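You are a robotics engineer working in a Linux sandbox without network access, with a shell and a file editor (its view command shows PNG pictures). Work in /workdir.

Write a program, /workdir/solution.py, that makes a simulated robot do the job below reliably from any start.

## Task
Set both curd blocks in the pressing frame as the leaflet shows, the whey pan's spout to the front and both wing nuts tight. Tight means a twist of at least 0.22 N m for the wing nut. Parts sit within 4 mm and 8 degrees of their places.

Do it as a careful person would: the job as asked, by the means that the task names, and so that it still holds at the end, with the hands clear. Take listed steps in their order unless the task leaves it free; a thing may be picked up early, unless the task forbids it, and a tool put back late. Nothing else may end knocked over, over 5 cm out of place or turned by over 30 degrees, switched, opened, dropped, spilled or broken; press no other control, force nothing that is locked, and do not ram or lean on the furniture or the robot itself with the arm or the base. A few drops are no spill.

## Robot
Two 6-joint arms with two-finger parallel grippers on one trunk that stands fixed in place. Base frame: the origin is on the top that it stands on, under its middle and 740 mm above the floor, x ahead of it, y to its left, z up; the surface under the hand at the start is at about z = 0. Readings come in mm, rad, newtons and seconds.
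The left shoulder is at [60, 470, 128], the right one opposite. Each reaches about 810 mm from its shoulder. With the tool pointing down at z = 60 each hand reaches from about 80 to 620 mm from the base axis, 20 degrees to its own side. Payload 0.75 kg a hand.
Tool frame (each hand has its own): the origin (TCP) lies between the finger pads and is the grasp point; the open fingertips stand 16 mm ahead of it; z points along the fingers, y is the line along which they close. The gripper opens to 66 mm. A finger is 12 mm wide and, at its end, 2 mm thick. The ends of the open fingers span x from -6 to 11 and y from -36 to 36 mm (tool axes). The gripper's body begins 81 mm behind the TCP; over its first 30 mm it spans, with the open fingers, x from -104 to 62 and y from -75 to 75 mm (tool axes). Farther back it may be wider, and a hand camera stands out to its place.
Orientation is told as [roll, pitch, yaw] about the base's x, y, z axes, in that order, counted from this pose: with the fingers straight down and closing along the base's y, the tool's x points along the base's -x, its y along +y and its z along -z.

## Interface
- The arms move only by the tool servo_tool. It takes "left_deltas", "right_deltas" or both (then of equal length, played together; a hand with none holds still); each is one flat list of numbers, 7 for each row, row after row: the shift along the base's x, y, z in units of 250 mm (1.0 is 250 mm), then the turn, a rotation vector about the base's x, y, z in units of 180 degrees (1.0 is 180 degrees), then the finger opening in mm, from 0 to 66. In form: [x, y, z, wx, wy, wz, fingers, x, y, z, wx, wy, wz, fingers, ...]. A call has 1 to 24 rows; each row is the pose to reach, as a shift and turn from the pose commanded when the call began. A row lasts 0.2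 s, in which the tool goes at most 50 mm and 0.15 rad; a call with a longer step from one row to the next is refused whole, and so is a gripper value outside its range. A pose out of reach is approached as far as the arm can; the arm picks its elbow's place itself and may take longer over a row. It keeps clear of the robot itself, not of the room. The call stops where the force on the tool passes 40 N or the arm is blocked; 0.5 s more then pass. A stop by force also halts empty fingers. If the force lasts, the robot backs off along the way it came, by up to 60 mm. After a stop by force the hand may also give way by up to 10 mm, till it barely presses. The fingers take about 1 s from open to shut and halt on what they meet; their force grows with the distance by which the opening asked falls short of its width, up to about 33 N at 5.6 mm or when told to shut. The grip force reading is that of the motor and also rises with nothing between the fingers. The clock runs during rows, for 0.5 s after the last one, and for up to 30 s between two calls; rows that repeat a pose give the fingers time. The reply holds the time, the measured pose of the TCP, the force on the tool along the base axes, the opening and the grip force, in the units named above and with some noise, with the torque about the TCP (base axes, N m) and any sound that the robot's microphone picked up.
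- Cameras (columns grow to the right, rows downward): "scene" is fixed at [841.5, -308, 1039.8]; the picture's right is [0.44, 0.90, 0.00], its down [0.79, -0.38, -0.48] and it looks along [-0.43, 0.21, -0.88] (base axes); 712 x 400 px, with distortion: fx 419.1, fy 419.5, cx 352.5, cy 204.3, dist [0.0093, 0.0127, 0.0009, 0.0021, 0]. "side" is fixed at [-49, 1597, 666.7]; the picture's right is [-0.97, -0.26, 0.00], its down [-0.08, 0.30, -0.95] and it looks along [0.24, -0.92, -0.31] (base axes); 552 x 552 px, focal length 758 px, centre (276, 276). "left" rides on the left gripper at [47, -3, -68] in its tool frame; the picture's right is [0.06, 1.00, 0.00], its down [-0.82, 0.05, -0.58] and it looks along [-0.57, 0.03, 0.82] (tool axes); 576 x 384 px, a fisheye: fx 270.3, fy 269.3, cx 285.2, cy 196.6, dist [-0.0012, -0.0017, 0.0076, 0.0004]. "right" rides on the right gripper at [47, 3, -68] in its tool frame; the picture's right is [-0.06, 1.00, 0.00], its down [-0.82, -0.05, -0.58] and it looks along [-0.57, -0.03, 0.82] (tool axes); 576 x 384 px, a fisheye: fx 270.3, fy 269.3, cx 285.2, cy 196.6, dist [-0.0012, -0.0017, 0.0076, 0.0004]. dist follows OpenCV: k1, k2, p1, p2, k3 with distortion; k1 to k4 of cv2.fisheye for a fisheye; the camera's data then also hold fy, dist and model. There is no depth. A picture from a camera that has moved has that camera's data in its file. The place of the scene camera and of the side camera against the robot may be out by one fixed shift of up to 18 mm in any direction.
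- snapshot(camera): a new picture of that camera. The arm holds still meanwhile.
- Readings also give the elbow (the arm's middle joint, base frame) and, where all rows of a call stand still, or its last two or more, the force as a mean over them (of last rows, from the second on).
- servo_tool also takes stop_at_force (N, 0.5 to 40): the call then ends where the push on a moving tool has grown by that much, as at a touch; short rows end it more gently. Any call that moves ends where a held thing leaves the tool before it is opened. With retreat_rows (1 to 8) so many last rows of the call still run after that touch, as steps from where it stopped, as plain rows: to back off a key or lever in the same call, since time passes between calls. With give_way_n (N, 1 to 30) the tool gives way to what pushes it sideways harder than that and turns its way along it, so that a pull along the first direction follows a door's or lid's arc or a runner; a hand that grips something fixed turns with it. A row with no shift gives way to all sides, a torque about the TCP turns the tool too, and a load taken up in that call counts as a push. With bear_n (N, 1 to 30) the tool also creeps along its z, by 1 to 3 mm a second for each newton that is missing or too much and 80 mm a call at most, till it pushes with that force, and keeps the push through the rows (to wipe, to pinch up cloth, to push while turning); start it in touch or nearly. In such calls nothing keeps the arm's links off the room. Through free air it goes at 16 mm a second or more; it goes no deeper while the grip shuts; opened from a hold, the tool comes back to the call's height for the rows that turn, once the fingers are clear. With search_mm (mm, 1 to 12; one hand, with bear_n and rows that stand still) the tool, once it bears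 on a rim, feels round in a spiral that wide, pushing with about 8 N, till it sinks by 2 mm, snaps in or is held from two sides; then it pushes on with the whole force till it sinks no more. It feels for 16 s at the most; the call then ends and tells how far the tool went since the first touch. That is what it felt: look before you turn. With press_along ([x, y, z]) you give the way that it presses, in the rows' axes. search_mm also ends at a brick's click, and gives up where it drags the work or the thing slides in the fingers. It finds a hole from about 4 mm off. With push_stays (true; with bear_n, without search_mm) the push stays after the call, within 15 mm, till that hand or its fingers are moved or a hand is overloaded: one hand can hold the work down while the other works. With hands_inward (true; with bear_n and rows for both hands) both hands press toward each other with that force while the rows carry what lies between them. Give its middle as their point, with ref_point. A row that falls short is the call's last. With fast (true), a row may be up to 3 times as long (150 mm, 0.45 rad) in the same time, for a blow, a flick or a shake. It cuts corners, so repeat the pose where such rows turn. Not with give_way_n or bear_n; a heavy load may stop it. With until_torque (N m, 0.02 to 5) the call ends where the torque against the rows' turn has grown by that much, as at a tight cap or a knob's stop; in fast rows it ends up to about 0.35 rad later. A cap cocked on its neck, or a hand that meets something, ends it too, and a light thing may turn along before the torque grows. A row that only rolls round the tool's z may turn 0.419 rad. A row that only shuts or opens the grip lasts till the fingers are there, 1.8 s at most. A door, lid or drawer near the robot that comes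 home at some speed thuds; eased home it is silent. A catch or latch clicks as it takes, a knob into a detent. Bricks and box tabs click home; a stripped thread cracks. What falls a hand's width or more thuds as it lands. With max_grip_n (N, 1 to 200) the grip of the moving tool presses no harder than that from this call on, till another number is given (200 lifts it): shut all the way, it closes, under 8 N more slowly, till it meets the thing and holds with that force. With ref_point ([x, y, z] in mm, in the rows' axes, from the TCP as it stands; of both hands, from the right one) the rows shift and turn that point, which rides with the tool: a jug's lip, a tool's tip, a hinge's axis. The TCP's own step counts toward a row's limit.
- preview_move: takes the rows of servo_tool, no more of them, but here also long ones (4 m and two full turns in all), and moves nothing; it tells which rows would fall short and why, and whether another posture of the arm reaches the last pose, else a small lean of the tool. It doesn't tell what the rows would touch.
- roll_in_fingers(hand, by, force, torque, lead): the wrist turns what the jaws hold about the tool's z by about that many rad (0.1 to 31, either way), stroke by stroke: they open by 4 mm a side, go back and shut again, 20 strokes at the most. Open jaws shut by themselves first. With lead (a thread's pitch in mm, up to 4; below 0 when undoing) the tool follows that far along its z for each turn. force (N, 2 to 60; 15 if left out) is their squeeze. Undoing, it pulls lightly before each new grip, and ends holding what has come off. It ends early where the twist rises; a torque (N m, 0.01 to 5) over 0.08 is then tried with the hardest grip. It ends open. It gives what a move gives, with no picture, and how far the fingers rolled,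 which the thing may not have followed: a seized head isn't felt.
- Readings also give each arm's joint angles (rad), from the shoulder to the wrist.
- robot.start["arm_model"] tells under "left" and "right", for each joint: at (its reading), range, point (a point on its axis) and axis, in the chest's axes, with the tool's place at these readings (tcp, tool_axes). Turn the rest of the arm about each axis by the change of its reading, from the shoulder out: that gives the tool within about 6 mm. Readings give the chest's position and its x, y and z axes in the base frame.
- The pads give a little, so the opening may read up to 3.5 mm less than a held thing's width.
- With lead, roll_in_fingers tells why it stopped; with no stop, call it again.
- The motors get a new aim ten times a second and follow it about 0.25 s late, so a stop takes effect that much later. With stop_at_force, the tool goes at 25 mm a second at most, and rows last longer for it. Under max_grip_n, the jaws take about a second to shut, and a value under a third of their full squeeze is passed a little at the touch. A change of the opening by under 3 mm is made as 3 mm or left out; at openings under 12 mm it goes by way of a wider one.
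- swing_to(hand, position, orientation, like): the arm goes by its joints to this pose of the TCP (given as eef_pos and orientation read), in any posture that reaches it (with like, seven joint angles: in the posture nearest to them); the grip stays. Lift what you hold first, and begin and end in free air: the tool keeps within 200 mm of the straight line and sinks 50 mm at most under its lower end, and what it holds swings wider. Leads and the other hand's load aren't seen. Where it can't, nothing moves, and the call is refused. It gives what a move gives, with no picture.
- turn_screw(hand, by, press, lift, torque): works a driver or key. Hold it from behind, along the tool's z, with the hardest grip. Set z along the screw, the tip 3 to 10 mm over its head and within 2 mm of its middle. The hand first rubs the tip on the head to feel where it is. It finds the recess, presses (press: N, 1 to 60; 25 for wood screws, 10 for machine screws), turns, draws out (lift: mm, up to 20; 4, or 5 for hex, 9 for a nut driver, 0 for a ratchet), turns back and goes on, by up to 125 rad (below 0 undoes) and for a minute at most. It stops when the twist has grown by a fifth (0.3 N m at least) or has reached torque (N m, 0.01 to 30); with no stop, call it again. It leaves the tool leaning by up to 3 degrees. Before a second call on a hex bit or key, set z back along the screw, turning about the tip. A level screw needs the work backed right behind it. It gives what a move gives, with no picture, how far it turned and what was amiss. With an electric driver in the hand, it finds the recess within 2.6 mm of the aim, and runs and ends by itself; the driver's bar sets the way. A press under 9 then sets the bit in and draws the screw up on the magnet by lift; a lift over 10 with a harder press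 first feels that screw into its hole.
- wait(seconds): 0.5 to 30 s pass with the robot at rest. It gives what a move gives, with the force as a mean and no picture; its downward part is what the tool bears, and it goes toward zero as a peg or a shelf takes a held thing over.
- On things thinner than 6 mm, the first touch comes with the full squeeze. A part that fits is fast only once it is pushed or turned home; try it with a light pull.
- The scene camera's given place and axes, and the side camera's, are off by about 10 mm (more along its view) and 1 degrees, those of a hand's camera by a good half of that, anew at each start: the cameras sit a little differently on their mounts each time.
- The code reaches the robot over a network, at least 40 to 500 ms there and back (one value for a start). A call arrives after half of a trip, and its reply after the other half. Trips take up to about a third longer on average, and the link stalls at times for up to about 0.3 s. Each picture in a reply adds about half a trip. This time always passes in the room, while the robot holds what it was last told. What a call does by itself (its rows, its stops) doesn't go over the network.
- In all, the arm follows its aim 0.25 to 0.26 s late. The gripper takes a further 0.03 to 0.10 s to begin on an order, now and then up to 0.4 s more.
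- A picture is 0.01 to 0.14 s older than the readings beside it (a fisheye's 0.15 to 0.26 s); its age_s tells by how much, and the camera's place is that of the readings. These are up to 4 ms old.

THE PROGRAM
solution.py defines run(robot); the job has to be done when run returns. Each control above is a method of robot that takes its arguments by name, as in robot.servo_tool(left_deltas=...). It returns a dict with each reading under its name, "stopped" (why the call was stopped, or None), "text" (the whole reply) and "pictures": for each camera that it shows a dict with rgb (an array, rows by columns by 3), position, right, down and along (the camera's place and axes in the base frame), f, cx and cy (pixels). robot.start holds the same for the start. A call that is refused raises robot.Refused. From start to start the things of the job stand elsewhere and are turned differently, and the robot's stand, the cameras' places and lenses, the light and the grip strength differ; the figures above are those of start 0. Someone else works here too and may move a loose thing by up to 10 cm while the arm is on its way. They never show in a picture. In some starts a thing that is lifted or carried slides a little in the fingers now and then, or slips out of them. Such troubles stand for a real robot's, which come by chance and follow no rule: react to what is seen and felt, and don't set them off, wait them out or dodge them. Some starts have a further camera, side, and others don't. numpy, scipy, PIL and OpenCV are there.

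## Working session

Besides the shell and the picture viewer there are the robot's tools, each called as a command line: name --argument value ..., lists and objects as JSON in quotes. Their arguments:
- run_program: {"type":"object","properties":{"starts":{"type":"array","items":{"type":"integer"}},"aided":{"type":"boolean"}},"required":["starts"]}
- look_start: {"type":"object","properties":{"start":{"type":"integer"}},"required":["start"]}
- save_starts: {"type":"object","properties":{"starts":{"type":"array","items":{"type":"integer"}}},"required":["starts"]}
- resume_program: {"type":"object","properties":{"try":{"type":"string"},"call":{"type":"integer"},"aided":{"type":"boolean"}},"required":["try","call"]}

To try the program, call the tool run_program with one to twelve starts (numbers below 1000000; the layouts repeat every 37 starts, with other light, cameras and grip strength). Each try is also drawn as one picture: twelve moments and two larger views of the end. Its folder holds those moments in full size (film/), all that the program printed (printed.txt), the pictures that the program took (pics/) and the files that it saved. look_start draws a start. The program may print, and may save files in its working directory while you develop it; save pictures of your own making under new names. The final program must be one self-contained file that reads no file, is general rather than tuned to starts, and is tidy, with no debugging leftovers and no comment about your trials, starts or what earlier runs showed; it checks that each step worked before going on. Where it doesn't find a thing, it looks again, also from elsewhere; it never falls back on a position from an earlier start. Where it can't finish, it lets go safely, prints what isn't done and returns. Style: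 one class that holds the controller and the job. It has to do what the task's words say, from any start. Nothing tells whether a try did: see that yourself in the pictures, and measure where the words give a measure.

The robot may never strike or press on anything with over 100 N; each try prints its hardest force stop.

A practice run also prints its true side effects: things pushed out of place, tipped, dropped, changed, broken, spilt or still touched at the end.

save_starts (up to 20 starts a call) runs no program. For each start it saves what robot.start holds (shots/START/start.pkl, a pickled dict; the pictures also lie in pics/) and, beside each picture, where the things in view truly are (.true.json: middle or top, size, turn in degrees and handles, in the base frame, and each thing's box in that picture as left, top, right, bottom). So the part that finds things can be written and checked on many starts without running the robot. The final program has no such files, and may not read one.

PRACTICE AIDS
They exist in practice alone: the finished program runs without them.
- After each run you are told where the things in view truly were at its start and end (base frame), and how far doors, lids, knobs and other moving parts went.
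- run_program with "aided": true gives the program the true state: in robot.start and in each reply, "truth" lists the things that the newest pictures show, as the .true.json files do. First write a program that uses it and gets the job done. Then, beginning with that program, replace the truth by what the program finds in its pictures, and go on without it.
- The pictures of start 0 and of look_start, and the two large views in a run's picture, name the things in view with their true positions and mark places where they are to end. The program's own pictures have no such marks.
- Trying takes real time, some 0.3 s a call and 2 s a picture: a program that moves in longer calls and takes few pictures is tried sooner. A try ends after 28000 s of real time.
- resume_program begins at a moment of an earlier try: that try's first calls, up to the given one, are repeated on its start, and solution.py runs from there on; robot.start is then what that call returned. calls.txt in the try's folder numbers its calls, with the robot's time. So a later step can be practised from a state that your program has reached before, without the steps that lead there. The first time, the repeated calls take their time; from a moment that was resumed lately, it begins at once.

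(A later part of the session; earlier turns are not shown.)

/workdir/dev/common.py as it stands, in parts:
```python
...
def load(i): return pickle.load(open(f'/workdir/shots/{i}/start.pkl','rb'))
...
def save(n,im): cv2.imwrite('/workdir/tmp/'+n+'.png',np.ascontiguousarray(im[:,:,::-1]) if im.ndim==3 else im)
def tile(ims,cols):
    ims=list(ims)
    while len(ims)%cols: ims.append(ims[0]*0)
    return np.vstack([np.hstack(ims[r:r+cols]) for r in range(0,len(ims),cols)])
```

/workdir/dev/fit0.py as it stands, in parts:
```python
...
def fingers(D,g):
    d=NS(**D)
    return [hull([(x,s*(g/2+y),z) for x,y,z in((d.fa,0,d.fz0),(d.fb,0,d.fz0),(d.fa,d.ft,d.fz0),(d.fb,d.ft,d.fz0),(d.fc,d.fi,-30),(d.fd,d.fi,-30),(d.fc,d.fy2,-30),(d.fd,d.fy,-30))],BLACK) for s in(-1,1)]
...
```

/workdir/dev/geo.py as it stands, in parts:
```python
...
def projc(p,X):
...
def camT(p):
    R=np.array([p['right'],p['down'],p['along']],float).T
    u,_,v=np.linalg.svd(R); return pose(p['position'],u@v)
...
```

run_program --starts '[4]'

```text
start 4: the program ran to its end; ended at 42 s after 21 calls; force stops 0; side effects: none; picture: runs/010_start4/film.png
truly, at the start (base frame, mm): whey pan middle [242.0, 311.0, 9.0], turned -84.0 degrees; mould guide middle [439.0, 277.0, 15.0], turned -84.0 degrees; baby mould middle [682.0, -295.0, 33.0], turned 126.0 degrees; curd block middle [330.0, -164.0, 23.0], turned -58.0 degrees; mould follower middle [250.0, 136.0, 18.0], turned -56.0 degrees; press spring middle [574.0, -245.0, 20.0], turned -11.0 degrees; spring pad middle [261.0, 526.0, 9.0], turned -131.0 degrees; baby mould middle [200.0, -387.0, 33.0], turned -57.0 degrees; curd block middle [421.0, -223.0, 23.0], turned 107.0 degrees; mould follower middle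 [368.0, -379.0, 18.0], turned -77.0 degrees; press spring middle [223.0, 28.0, 20.0], turned -8.0 degrees; spring pad middle [357.0, 410.0, 9.0], turned 27.0 degrees; pressing bar middle [580.0, 425.0, 9.0], turned -64.0 degrees; wing nut middle [210.0, -124.0, 13.0], turned -62.0 degrees; wing nut middle [222.0, -208.0, 13.0], turned -123.0 degrees
truly, at the end (base frame, mm): whey pan middle [242.0, 311.0, 9.0], turned -84.0 degrees; mould guide middle [439.0, 277.0, 15.0], turned -84.0 degrees; baby mould middle [682.0, -295.0, 33.0], turned 126.0 degrees; curd block middle [330.0, -164.0, 23.0], turned -58.0 degrees; mould follower middle [250.0, 136.0, 18.0], turned -56.0 degrees; press spring middle [574.0, -245.0, 20.0], turned -11.0 degrees; spring pad middle [261.0, 526.0, 9.0], turned -131.0 degrees; baby mould middle [200.0, -387.0, 33.0], turned -57.0 degrees; curd block middle [421.0, -223.0, 23.0], turned 107.0 degrees; mould follower middle [368.0, -379.0, 18.0], turned -77.0 degrees; press spring middle [223.0, 28.0, 20.0], turned -8.0 degrees; spring pad middle [357.0, 410.0, 9.0], turned 27.0 degrees; pressing bar middle [580.0, 425.0, 9.0], turned -64.0 degrees; wing nut middle [210.0, -124.0, 13.0], turned -62.0 degrees; wing nut middle [222.0, -208.0, 13.0], turned -123.0 degrees; leaflet middle [651.0, 51.0, 133.0], turned -86.0 degrees
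```

```bash
cd /workdir/dev; cat > t7.py <<'E'
from armerr import *
d=pickle.load(open('/workdir/runs/010_start4/data.pkl','rb'))
ims=[]
for s in d['shots']:
    p=s['pic'];C=camT(p)
    # rectified view on the vertical plane through the right tool axis
    ys=np.arange(-160,160,.8);zs=np.arange(560,220,-.8)
    X=np.stack([300+0*ys[None]+ys[None]+0*zs[:,None],-100+0*ys[None]+0*zs[:,None],zs[:,None]+0*ys[None]],-1)
    uv=projc(p,xf(inv(C),X)).astype(np.float32)
    im=cv2.remap(p['rgb'],uv[...,0],uv[...,1],cv2.INTER_CUBIC);ims.append((255*(im/255.)**.6).astype(np.uint8))
print(C)
save('a',tile(ims,4))
save('b',tile([(255*(s['pic']['rgb'][::-1,::-1]/255.)**.6).astype(np.uint8) for s in d['shots'][::2]],2))
E
python t7.py
```

```text
[[  0.993   0.059   0.106 291.4  ]
 [  0.106  -0.     -0.994 254.8  ]
 [ -0.059   0.998  -0.007 331.6  ]
 [  0.      0.      0.      1.   ]]
```

View /workdir/tmp/b.png

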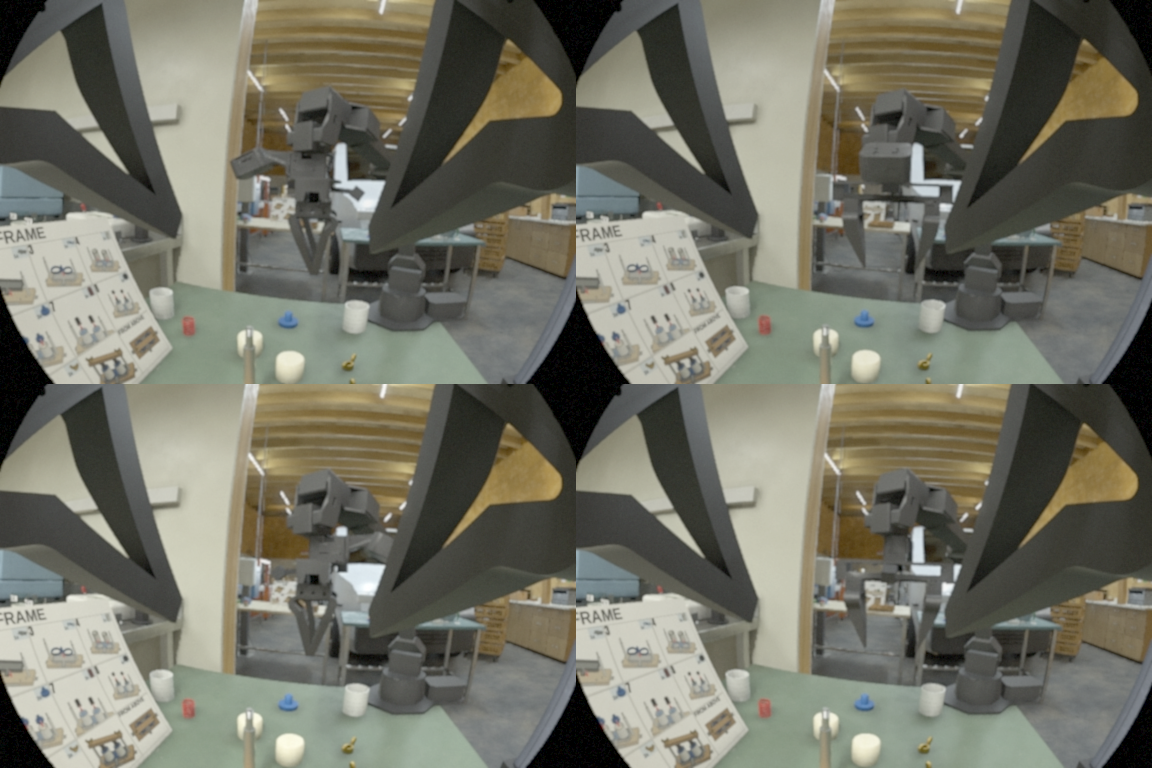

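```bash
cd /workdir/dev; cat > t7.py <<'E'
from armerr import *
d=pickle.load(open('/workdir/runs/010_start4/data.pkl','rb'))
ims=[]
for s in [d['shots'][i] for i in(0,2,6)]:
    p=s['pic'];C=camT(p)
    ys=np.arange(160,-160,-.6);zs=np.arange(520,200,-.6)
    X=np.stack([300+ys[None]+0*zs[:,None],-100+0*ys[None]+0*zs[:,None],zs[:,None]+0*ys[None]],-1)
    uv=projc(p,xf(inv(C),X)).astype(np.float32)
    im=cv2.remap(p['rgb'],uv[...,0],uv[...,1],cv2.INTER_CUBIC);im=(255*(np.minimum(im/200.,1))**.6).astype(np.uint8)
    for k in range(0,320,20):
        im[int(k/.6),::4]=(255,0,0);im[::4,int(k/.6)]=(255,0,0)
    ims.append(im)
save('a',tile(ims,3))
E
python t7.py
```

```text
(no output)
```

View /workdir/tmp/a.png

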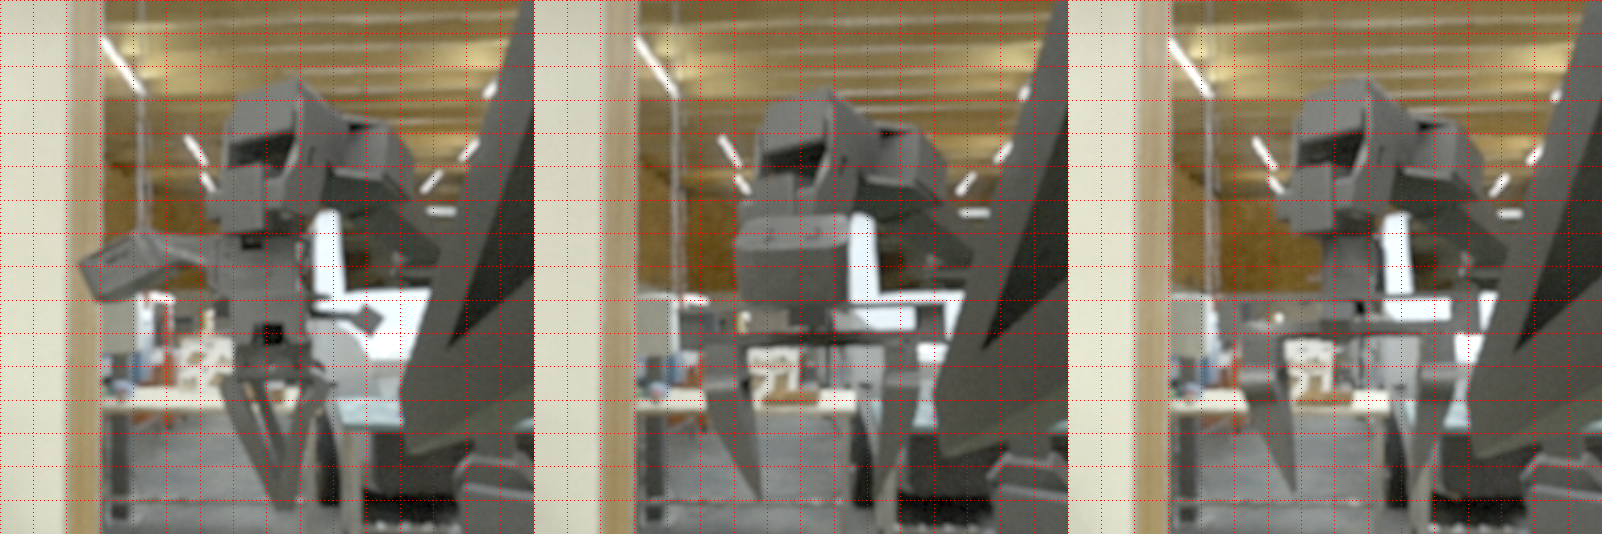

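```bash
cd /workdir/dev; python -c "
import pickle
D,_=pickle.load(open('/workdir/tmp/ba.pkl','rb'));print({k:round(float(v),1) for k,v in D.items()})"
cat > t7.py <<'E'
from common import *
d=pickle.load(open('/workdir/runs/007_start4/data.pkl','rb'))
d0=pickle.load(open('/workdir/runs/007_start0/data.pkl','rb'))
save('a',tile([s['pic']['rgb'][::-1,::-1] for s in d['shots'][1:4]+d0['shots'][20:23]],3))
E
python t7.py
```

```text
{'bx': 59.3, 'by': 134.4, 'bz': 18.7, 'post_y': 108.1, 'post_r': 7.8, 'post_z': 136.8, 'stud_r': 4.7, 'stud_z': 166.6, 'p1x': 46.0, 'p1y': 60.2, 'p2x': 23.9, 'p2y': 94.1, 'pin_r': 2.0, 'pin_z': 30.1, 'px': 40.1, 'py': 88.3, 'pz': 18.0, 'pw': 0.1, 'pf': 1.5, 'sy': 10.8, 'sx': 74.4, 'sz': 11.6, 'gy': 48.0, 'gr': 36.9, 'gi': 30.8, 'gz': 9.1, 'gbx': 11.6, 'tx': 15.3, 'ty': 5.4, 'tz': 30.0, 'mr': 29.6, 'mi': 26.9, 'mz': 66.0, 'mf': 3.0, 'cr': 24.2, 'cz': 46.0, 'fr': 25.1, 'fz': 11.7, 'sr': 9.5, 'fsz': 36.0, 'spr': 14.0, 'spi': 11.0, 'spz': 40.0, 'pr': 17.0, 'pz0': 9.0, 'pz1': 18.0, 'psr': 10.0, 'rx': 18.0, 'ry': 127.7, 'rz': 18.0, 'rh': 5.6, 'rhy': 107.8, 'nr': 10.1, 'ni': 4.7, 'nz': 12.8, 'wt': 2.5, 'fa': -6.0, 'fb': 6.0, 'ft': 2.0, 'fz0': 16.0, 'fc': -13.0, 'fd': 13.0, 'fy': 25.0, 'fy2': 25.0, 'fi': 0.0}
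```

View /workdir/tmp/a.png

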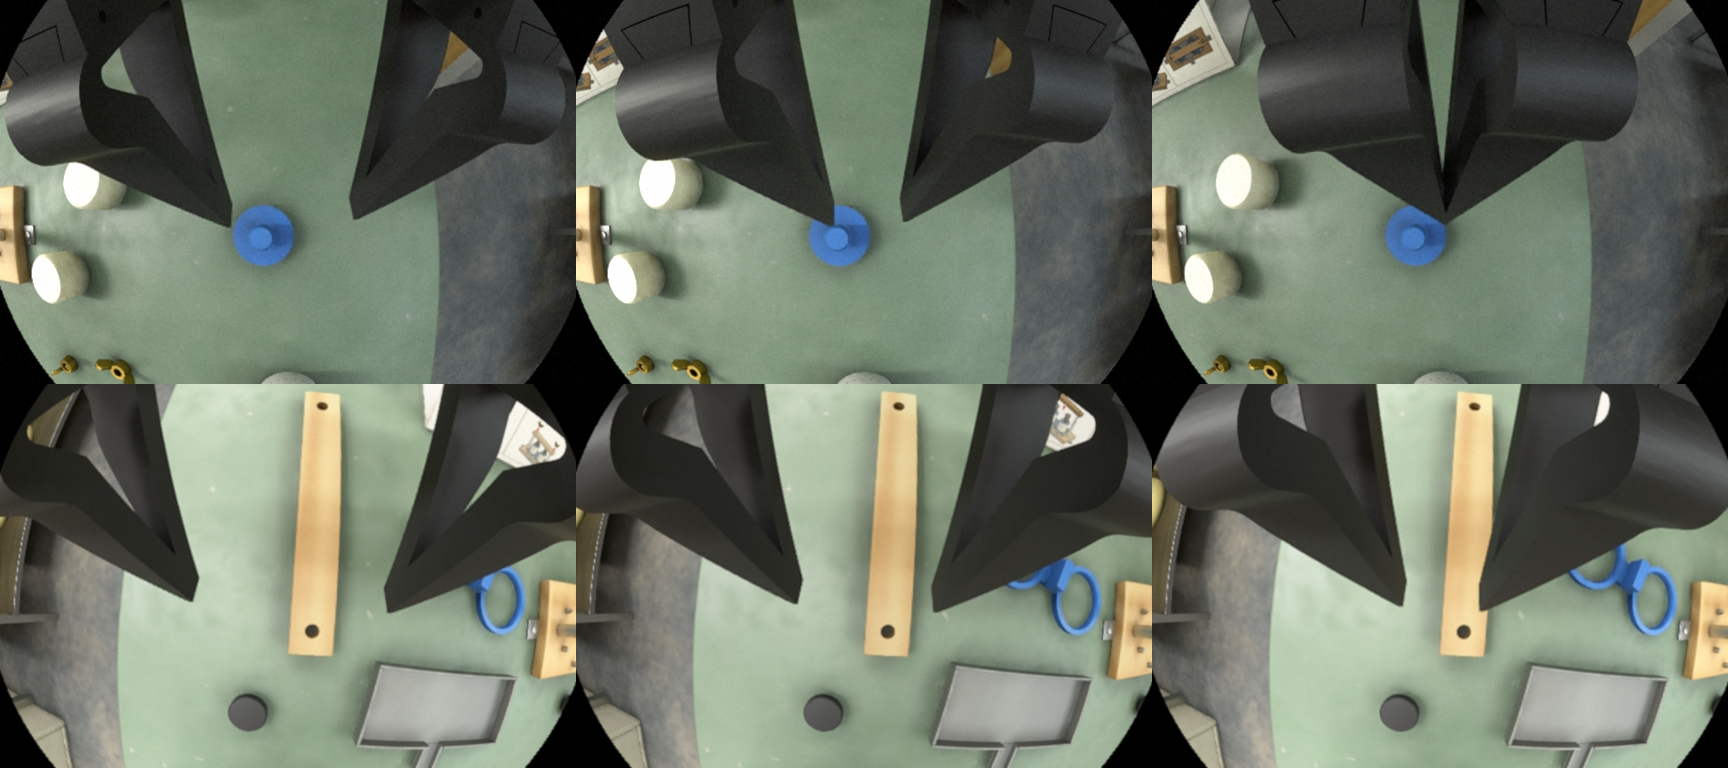

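```bash
mkdir -p /workdir/src; cd /workdir/src; cat > 1_helpers.py <<'E'
"""Sets two curd blocks in the cheese pressing frame, as its leaflet shows.

The hand cameras match the outlines of the parts against solid models. One Kalman filter
holds the poses of all parts together with the errors of the arms and of the camera mounts.
Each part is taken with a grip planned against those models, lined up over its seat by sight,
lowered, let go and checked. Lengths are in mm, angles in rad.
"""
import itertools
from types import SimpleNamespace as Record

import cv2
import numpy as np
from scipy.spatial import ConvexHull
from scipy.spatial.transform import Rotation

# ---------------------------------------------------------------- rigid motions

X_AXIS, Y_AXIS, Z_AXIS = np.eye(3)


def pose(position=(0, 0, 0), rotation=np.eye(3)):
    result = np.eye(4)
    result[:3, :3], result[:3, 3] = rotation, position
    return result


def shift(x=0.0, y=0.0, z=0.0):
    return pose((x, y, z))


def turn(axis, angle=1.0):
    return pose(rotation=cv2.Rodrigues(np.asarray(axis, float) * angle)[0])


def inverse(frame):
    return pose(-frame[:3, 3] @ frame[:3, :3], frame[:3, :3].T)


def carry(frame, points):
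    return points @ frame[:3, :3].T + frame[:3, 3]


def nudged(frame, change):
    """The frame shifted by change[:3] and turned about its own origin by change[3:]."""
    return pose(frame[:3, 3] + change[:3], turn(change[3:])[:3, :3] @ frame[:3, :3])


def difference(goal, frame):
    """The change that nudges frame onto goal."""
    spin = Rotation.from_matrix(goal[:3, :3] @ frame[:3, :3].T).as_rotvec()
    return np.r_[goal[:3, 3] - frame[:3, 3], spin]


def cross_matrix(v):
    return np.array([[0, -v[2], v[1]], [v[2], 0, -v[0]], [-v[1], v[0], 0]])


def unit(v):
    return v / (np.linalg.norm(v, axis=-1, keepdims=True) + 1e-12)


def heading(frame):
    return np.arctan2(frame[1, 0] - frame[0, 1], frame[0, 0] + frame[1, 1])


def lean(frame):
    return np.arccos(np.clip(frame[2, 2], -1, 1))


def wrapped(angle, period=2 * np.pi):
    return (angle + period / 2) % period - period / 2


# ---------------------------------------------------------------- solids

TABLE, WOOD, STEEL, BLUE, WHITE, CREAM, RED, BLACK, BRASS, SHINY, OTHER = range(11)


def bounded(points, **fields):
    middle = (points.min(0) + points.max(0)) / 2
    size = np.linalg.norm(points - middle, axis=1).max()
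    return Record(points=points, middle=middle, size=size, **fields)


def hull(points, material):
    """A convex solid, with its faces as planes and its edges with the two faces at each."""
    points = np.array(points, float)
    shell = ConvexHull(points)
    ends, faces = [], []
    for i, neighbours in enumerate(shell.neighbors):
        for corner, j in enumerate(neighbours):
            if j > i and shell.equations[i, :3] @ shell.equations[j, :3] < 0.9999:
                ends.append(points[np.delete(shell.simplices[i], corner)])
                faces.append(shell.equations[[i, j]])
    return bounded(points, material=material, radius=None, ends=np.array(ends),
                   faces=np.array(faces), planes=np.unique(shell.equations.round(6), axis=0))


def box(xs, ys, zs, material, bevel=0.0):
    corners = np.array(list(itertools.product(xs, ys, zs)), float)
    inward = np.sign(corners.mean(0) - corners) * bevel
    return hull(np.vstack([corners + inward * keep for keep in 1 - np.eye(3)]), material)


def tube(radius, zs, material, bore=0.0, at=(0, 0)):
    """An upright cylinder, hollow if it has a bore."""
    angles = np.arange(12) * np.pi / 6
    rim = at + radius * np.c_[np.cos(angles), np.sin(angles)]
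    points = np.vstack([np.c_[rim, np.full(12, z)] for z in zs])
    return bounded(points, material=material, radius=radius, bore=bore, zs=zs,
                   at=np.array(at, float))


def chamfered(radius, zs, material, bevel, at=(0, 0)):
    return [tube(radius, (zs[0] + bevel, zs[1] - bevel), material, at=at),
            tube(radius - bevel, zs, material, at=at)]


def shape(solids, **fields):
    return bounded(np.vstack([solid.points for solid in solids]), solids=solids, **fields)


def circle_span(radius, start, rays):
    a, b = (rays[:, :2] ** 2).sum(1) + 1e-12, rays[:, :2] @ start
    square = b * b - a * (start @ start - radius ** 2)
    root = np.sqrt(np.maximum(square, 0))
    return np.where(square > 0, (-b - root) / a, 1e9), np.where(square > 0, (root - b) / a, -1e9)


def ray_span(solid, eye, rays):
    """Where each ray enters and leaves the solid; it misses if it leaves first."""
    if solid.radius is None:
        slope = rays @ solid.planes[:, :3].T + 1e-12
        reach = -(solid.planes[:, :3] @ eye + solid.planes[:, 3]) / slope
        return np.where(slope < 0, reach, -1e9).max(1), np.where(slope > 0, reach, 1e9).min(1)
    caps = (np.array(solid.zs)[:, None] - eye[2]) / (rays[:, 2] + 1e-12)
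    enter, leave = circle_span(solid.radius, eye[:2] - solid.at, rays)
    enter, leave = np.maximum(enter, caps.min(0)), np.minimum(leave, caps.max(0))
    if solid.bore:
        near, far = circle_span(solid.bore, eye[:2] - solid.at, rays)
        enter = np.where((near <= enter) & (enter <= far), far, enter)
    return enter, leave


def aimed_at(ball, eye, rays):
    way = ball.middle - eye
    square = way @ way - ball.size ** 2
    return np.nonzero(rays @ way > (np.sqrt(square) if square > 0 else -1e9))[0]


def cast(eye, rays, bodies):
    """For each ray the material that it meets first, and which of the (shape, pose) bodies."""
    depth = eye[2] / np.maximum(-rays[:, 2], 1e-6)
    material, owner = np.full(len(rays), TABLE), np.full(len(rays), -1)
    for number, (form, frame) in enumerate(bodies):
        start, ways = carry(inverse(frame), eye), rays @ frame[:3, :3]
        near = aimed_at(form, start, ways)
        ways = ways[near]
        for solid in form.solids if len(near) else ():
            some = aimed_at(solid, start, ways)
            if len(some):
                enter, leave = ray_span(solid, start, ways[some])
                hit = (0 < enter) & (enter < leave) & (enter < depth[near[some]])
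                which = near[some[hit]]
                depth[which], material[which], owner[which] = enter[hit], solid.material, number
    return material, owner


def silhouette(solid, eye, spacing):
    """Points on the solid's outline as seen from eye, with tangents and outward directions."""
    pieces, lines = [], []
    if solid.radius is None:
        front = solid.faces[..., :3] @ eye + solid.faces[..., 3] > 0
        edge = front[:, 0] != front[:, 1]
        lines = list(zip(solid.ends[edge], solid.faces[edge, :, :3].sum(1)))
    else:
        for radius, sign in ((solid.radius, 1), (solid.bore, -1))[:2 if solid.bore else 1]:
            angles = np.linspace(0, 2 * np.pi, max(8, int(6.3 * radius / spacing)), False)
            out = np.c_[np.cos(angles), np.sin(angles), 0 * angles]
            for z, cap in zip(solid.zs, (-Z_AXIS, Z_AXIS)):
                points = np.r_[solid.at, z] + radius * out
                edge = (sign * ((eye - points) * out).sum(1) > 0) != ((eye - points) @ cap > 0)
                along = out[edge][:, [1, 0, 2]] * (-1, 1, 0)
                pieces.append(np.c_[points[edge], along, sign * out[edge] + cap])
        way = eye[:2] - solid.at
        for side in (-1, 1) if np.hypot(*way) > solid.radius else ():
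            angle = np.arctan2(way[1], way[0]) + side * np.arccos(solid.radius / np.hypot(*way))
            out = np.array([np.cos(angle), np.sin(angle), 0])
            lines.append((np.array([(*solid.at, z) for z in solid.zs]) + solid.radius * out, out))
    for (first, last), out in lines:
        length = np.linalg.norm(last - first)
        count = int(length / spacing + 0.6)
        piece = np.empty((count, 9))
        piece[:, :3] = first + (last - first) * (np.arange(count)[:, None] + 0.5) / max(count, 1)
        piece[:, 3:6], piece[:, 6:] = (last - first) / length, out
        pieces.append(piece)
    return np.vstack(pieces + [np.empty((0, 9))])


def solid_distance(solid, points):
    """How far the points are outside the solid; a little too small beside its corners."""
    if solid.radius is None:
        return (points @ solid.planes[:, :3].T + solid.planes[:, 3]).max(1)
    radial = np.hypot(points[:, 0] - solid.at[0], points[:, 1] - solid.at[1])
    side = np.maximum(radial - solid.radius, solid.bore - radial if solid.bore else -1e9)
    return np.maximum(side, np.maximum(solid.zs[0] - points[:, 2], points[:, 2] - solid.zs[1]))


def clearance(points, bodies, enough):
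    """The least distance of the points from the (shape, pose) bodies, at most enough."""
    low, high = points.min(0), points.max(0)
    for form, frame in bodies:
        middle = carry(frame, form.middle)
        if np.linalg.norm(middle - np.clip(middle, low, high)) > form.size + enough:
            continue
        local = carry(inverse(frame), points)
        gap = np.maximum(form.points.min(0) - local, local - form.points.max(0)).max(1)
        local = local[gap < enough + 2]
        for solid in form.solids if len(local) else ():
            enough = min(enough, solid_distance(solid, local).min())
    return enough


def skin(solids, spacing):
    """Points spread over the surfaces of the solids."""
    points = []
    for solid in solids:
        low, high = solid.points.min(0), solid.points.max(0)
        axes = [np.linspace(a, b, int((b - a) / spacing) + 2) for a, b in zip(low, high)]
        grid = np.stack(np.meshgrid(*axes), -1).reshape(-1, 3)
        depth = solid_distance(solid, grid)
        points += [grid[(depth < 0.01) & (depth > -spacing * 0.7)], solid.points]
        for first, last in solid.ends if solid.radius is None else ():
            points.append(np.linspace(first, last, int(np.linalg.norm(last - first) / spacing) + 2))
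    return np.unique(np.vstack(points).round(1), axis=0)


E
cat > 2_models.py <<'E'
# ---------------------------------------------------------------- the things on the table

SIDES = (-1, 1)
STUD_Y, SHOULDER_Z, STUD_TOP = 108.0, 137.0, 167.0
RING_Y = 48.0
WING = ((9, 3), (20, 8), (25, 18), (23, 25), (16, 24), (9, 12))

# Each part has its origin under its middle, with y along its length. Its outline repeats after
# a turn by period, which is 0 for round parts.
SHAPES = {
    'frame': shape(
        [box((-60, 60), (-135, 135), (0, 20), WOOD, 2)]
        + [tube(radius, zs, SHINY, at=(0, side * STUD_Y)) for side in SIDES
           for radius, zs in ((8, (20, SHOULDER_Z)), (5, (SHOULDER_Z, STUD_TOP)))]
        + [tube(3, (20, 29), SHINY, at=(a * x, b * y))
           for x, y in ((46, 60), (24, 94)) for a in SIDES for b in SIDES],
        count=1, period=np.pi),
    'leaflet': shape(
        [hull([(x, side * 210, z) for side in SIDES
               for x, z in ((-96, 0), (-93, 0), (39, 265), (42, 264))], WHITE),
         hull([(x, side * 130, z) for side in SIDES
               for x, z in ((-90, 0), (20, 200), (96, 0))], OTHER)],
        count=1, period=2 * np.pi),
    'pan': shape(
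        [box((-39, 39), (-87, 87), (0, 2), STEEL), box((39, 41), (-89, 89), (0, 18), STEEL),
         box((-75, -39), (-9, 9), (0, 2), STEEL)]
        + [box(xs, (side * y0, side * y1), (0, top), STEEL) for side in SIDES
           for xs, y0, y1, top in (((-39, 39), 87, 89, 18), ((-41, -39), 9, 89, 18),
                                   ((-75, -41), 9, 11, 11))],
        count=1, period=2 * np.pi),
    'bar': shape(
        [box((-18, 18), (-128, 128), (0, 18), WOOD, 1)]
        + [tube(6, (-0.05, 18.05), OTHER, at=(0, side * STUD_Y)) for side in SIDES],
        count=1, period=np.pi),
    'guide': shape(
        [tube(37, (0, 9), BLUE, 31, (0, side * RING_Y)) for side in SIDES]
        + [box((-12, 12), (-16, 16), (0, 9), BLUE), box((-15, 15), (-5.3, 5.3), (9, 30), BLUE)],
        count=1, period=np.pi),
    'mould': shape([tube(29.5, (0, 66), WHITE, 27), tube(27, (0, 3), WHITE)], count=2, period=0),
    'curd': shape(chamfered(24.5, (0, 46), CREAM, 2), count=2, period=0),
    'follower': shape([tube(25, (0, 12), BLUE)] + chamfered(9.5, (9, 36), BLUE, 1),
                      count=2, period=0),
    'spring': shape([tube(14, (0, 40), RED, 11)], count=2, period=0),
    'pad': shape([tube(17, (8.5, 18), BLACK), tube(10, (0, 8.5), BLACK)], count=2, period=0),
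    'nut': shape(
        [tube(10, (0, 12.7), BRASS, 4.7)]
        + [hull([(x, side * y, z) for x in (-2.5, 2.5) for y, z in WING], BRASS) for side in SIDES],
        count=2, period=np.pi),
}
TABLE_TOP = ((-40, -650), (780, 650))

# ---------------------------------------------------------------- the robot

SHOULDERS = {'left': (60, 470, 128), 'right': (60, -470, 128)}
JOINT_SIGNS = {'left': (-1, 1, 1, -1, 1, -1), 'right': (1, 1, 1, 1, 1, 1)}
LINKS = ((0, 0, 0), (0, 0, 0), (59.55, 0, 300), (0, 0, 300), (0, 0, 0), (0, 0, 0))
JOINT_AXES = (Z_AXIS, Y_AXIS, Y_AXIS, Z_AXIS, Y_AXIS, Z_AXIS)
WRIST_TO_TOOL = 199.8
JOINT_RANGE = np.array([(-2.6, 2.6), (-1.7, 1.2), (0.42, 3.0), (-1.3, 1.3), (0.35, 2.16),
                        (-3.0, 3.0)])
DOWNWARD = turn(Y_AXIS, np.pi)
FULL_OPENING = 66.0
FIXTURES = shape([tube(40, (0, 80), OTHER, at=(20, 0)), tube(22, (80, 900), OTHER, at=(20, 0))]
                 + [tube(radius, (0, top), OTHER, at=SHOULDERS[side][:2]) for side in SHOULDERS
                    for radius, top in ((100, 12), (65, 170))])

# The fingers, with y counted outward from the gripping face, and the rest of the hand.
FINGER_SECTIONS = ((16, -1, 9.2, 0, 1.5), (-30, -16.6, 18.2, 4, 20.7), (-50, -25, 26, 5, 30))
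FINGERS = {side: shape(
    [hull([(x, side * y, z) for z, x0, x1, y0, y1 in FINGER_SECTIONS
           for x in (x0, x1) for y in (y0, y1)], OTHER),
     box((-26, 28), (side * 1, side * 32), (-76, -44), OTHER, 4)]) for side in SIDES}
FINGER_EDGES = (((-0.8, -0.2, 15.6), (9.2, 0, 16), 1, 8),
                ((-0.8, -0.2, 15.6), (-16.6, 3.96, -30), -1, 24),
                ((9.2, 0.28, 16), (15.5, 14.6, -16.2), 1, 18))
PALM = shape([box(*spans, OTHER) for spans in (
    ((-112, -55), (-27, 27), (-145, -98)), ((-55, -30), (-20, 20), (-142, -120)),
    ((-30, 30), (-20, 20), (-145, -75)), ((-24, 24), (-77, 77), (-103, -74)),
    ((30, 70), (-14, 14), (-102, -70)), ((-36, 36), (-36, 36), (-236, -145)))])
FINGER_SKINS = {side: skin(FINGERS[side].solids, 7) for side in SIDES}
PALM_SKIN = skin(PALM.solids, 14)
FOREARM_SKIN = skin([box((-28, 28), (-32, 32), (-300, 0), OTHER)], 28)


def chain(side, joints):
    """The frame of each link, and last that of the tool."""
    frames = [pose(SHOULDERS[side])]
    for link, axis, angle in zip(LINKS, JOINT_AXES, joints):
        frames.append(frames[-1] @ pose(link) @ turn(axis, angle))
    return frames[1:] + [frames[-1] @ shift(z=WRIST_TO_TOOL)]


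def joint_twists(frames):
    """What a turn of each joint does to the tool, as columns (motion at the origin, turn)."""
    axes = np.array([frame[:3, :3] @ axis for frame, axis in zip(frames, JOINT_AXES)])
    return np.c_[np.cross([frame[:3, 3] for frame in frames[:6]], axes), axes].T


def solve_joints(side, tool):
    """The joint angles for a pose of the tool, with the arm stretched if it is out of reach."""
    wrist = tool[:3, 3] - WRIST_TO_TOOL * tool[:3, 2] - SHOULDERS[side]
    upper, fore = np.hypot(LINKS[2][0], LINKS[2][2]), LINKS[3][2]
    kink, waist = np.arctan2(LINKS[2][0], LINKS[2][2]), np.arctan2(wrist[1], wrist[0])
    bend = np.arccos(np.clip((wrist @ wrist - upper ** 2 - fore ** 2) / (2 * upper * fore), -1, 1))
    pitch = (np.arctan2(np.hypot(wrist[0], wrist[1]), wrist[2])
             - np.arctan2(fore * np.sin(bend), upper + fore * np.cos(bend)))
    rest = (turn(Z_AXIS, waist) @ turn(Y_AXIS, pitch + bend)).T @ tool
    return np.array([waist, pitch - kink, bend + kink, np.arctan2(rest[1, 2], rest[0, 2]),
                     lean(rest), np.arctan2(rest[2, 1], -rest[2, 0])])


def within_range(joints, margin=0.0):
    return bool(np.all((joints > JOINT_RANGE[:, 0] + margin)
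                       & (joints < JOINT_RANGE[:, 1] - margin)))


# ---------------------------------------------------------------- pictures

# Material, then mean and spread of log brightness, log red/green and log blue/green,
# all counted from the colour of the table.
COLOURS = (
    (TABLE, (0, 0, 0), (.35, .04, .05)),
    (WOOD, (.15, .34, -.2), (.3, .08, .15)),
    (STEEL, (-.15, .15, .14), (.35, .04, .06)),
    (BLUE, (-.3, -.4, .68), (.35, .25, .2)),
    (WHITE, (.3, .15, .1), (.2, .04, .05)),
    (CREAM, (.35, .17, -.02), (.2, .04, .08)),
    (RED, (-.5, 1.3, 0), (.4, .35, .25)),
    (BLACK, (-1.1, .15, .15), (.35, .1, .1)),
    (BRASS, (-.7, .42, -1.3), (.5, .15, .4)),
)
IMAGE_CIRCLE = 281
CELL = 4


def project(lens, points):
    """The fisheye's pixels for points in the camera's axes."""
    radial = np.hypot(points[..., 0], points[..., 1]) + 1e-9
    angle = np.arctan2(radial, points[..., 2])
    square = np.minimum(angle ** 2, 2.0)
    scale = angle * (1 + square * np.polyval(lens['dist'][3::-1], square)) / radial
    return points[..., :2] * scale[..., None] * (lens['f'], lens['fy']) + (lens['cx'], lens['cy'])


def pixel_rays(lens, pixels):
    focal = np.array([lens['f'], lens['fy']])
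    plane = (pixels - (lens['cx'], lens['cy'])) / focal
    for _ in range(3):
        angle = np.linalg.norm(plane, axis=-1, keepdims=True) + 1e-9
        rays = np.concatenate([plane * np.sin(angle) / angle, np.cos(angle)], -1)
        plane = plane + (pixels - project(lens, rays)) / focal
    return rays


def camera_frame(picture):
    left, _, right = np.linalg.svd(np.array([picture[k] for k in ('right', 'down', 'along')]).T)
    return pose(picture['position'], left @ right)


def colour_features(rgb):
    logs = np.log(cv2.GaussianBlur(rgb.astype(np.float32), (0, 0), 0.7) + 4)
    return np.dstack([logs.mean(2), logs[..., 0] - logs[..., 1], logs[..., 2] - logs[..., 1]])


def material_chances(features):
    """For each pixel the chance of each material."""
    chances = np.zeros((OTHER + 1,) + features.shape[:2], np.float32)
    for material, mean, spread in COLOURS:
        square = np.square((features - np.float32(mean)) / np.float32(spread)).sum(2)
        chances[material] += 1 / np.square(np.square(1 + square / 5)) / np.prod(spread)
    chances /= chances.sum(0) + 0.02
    chances[SHINY] = 0.5 * (1 - chances[TABLE] - chances[WOOD])
    return chances


def chance_at(shot, materials, pixels):
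    column, row = np.rint(np.moveaxis(pixels, -1, 0)).astype(int)
    height, width = shot.image.shape[:2]
    return shot.chances[materials, np.clip(row, 0, height - 1), np.clip(column, 0, width - 1)]


def in_view(shot, pixels):
    """Which pixels lie in the picture and are not covered by the fingers."""
    column, row = (np.moveaxis(pixels, -1, 0) // CELL).astype(int)
    height, width = shot.open.shape
    return shot.open[np.clip(row, 0, height - 1), np.clip(column, 0, width - 1)]


def sharp_edges(shot, pixels, normals):
    """How far along each normal the nearest steep change of colour lies, to a part of a pixel."""
    steps = np.arange(-3.5, 3.6, 0.5)
    where = (pixels[:, None] + normals[:, None] * steps[:, None]).astype(np.float32)
    colours = cv2.remap(shot.image, where, None, cv2.INTER_LINEAR, borderMode=cv2.BORDER_REPLICATE)
    change = unit(colours[:, 11] - colours[:, 3])
    slope = ((colours[:, 2:] - colours[:, :-2]) * change[:, None]).sum(2)
    peak = slope[:, 3:10].argmax(1) + 3
    window = peak[:, None] + np.arange(-3, 4)
    slope = np.take_along_axis(slope, window, 1)
    weight = np.maximum(slope - 0.5 * slope[:, 3:4], 0) + 1e-6
    return (weight * steps[window + 1]).sum(1) / weight.sum(1)


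def match_edges(shot, outline, reach):
    """Seeks, along each normal of the outline, the step from its inner to its outer material."""
    steps = np.arange(-reach - 3, reach + 4)
    where = outline.pixels[:, None] + outline.normals[:, None] * steps[:, None]
    sign = chance_at(shot, outline.inner[:, None], where)
    sign = sign - chance_at(shot, outline.outer[:, None], where)
    band = sign[:, :-2] + sign[:, 1:-1] + sign[:, 2:]
    score, steps = (band[:, :-4] - band[:, 4:]) / 6, steps[3:-3]
    best = (score * np.exp(-0.25 * (steps / reach) ** 2)).argmax(1)
    outline.score = score[np.arange(len(best)), best]
    rough = outline.pixels + outline.normals * steps[best, None]
    outline.found = rough + outline.normals * sharp_edges(shot, rough, outline.normals)[:, None]


def best_shift(shot, outline, reach):
    """The shift of the outline in the picture that fits best, and the mean fit there."""
    pick = slice(None, None, len(outline.pixels) // 150 + 1)
    steps = np.arange(-reach, reach + 1, 2)
    shifts = np.stack(np.meshgrid(steps, steps), -1).reshape(-1, 2)
    score = 0
    for side in SIDES:
        where = (outline.pixels + 3 * side * outline.normals)[pick, None] + shifts
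        sign = chance_at(shot, outline.outer[pick, None], where)
        sign = sign - chance_at(shot, outline.inner[pick, None], where)
        score = score + side * (sign * in_view(shot, where)).mean(0) / 4
    return shifts[score.argmax()], score.max()


E
```

```text
(no output)
```

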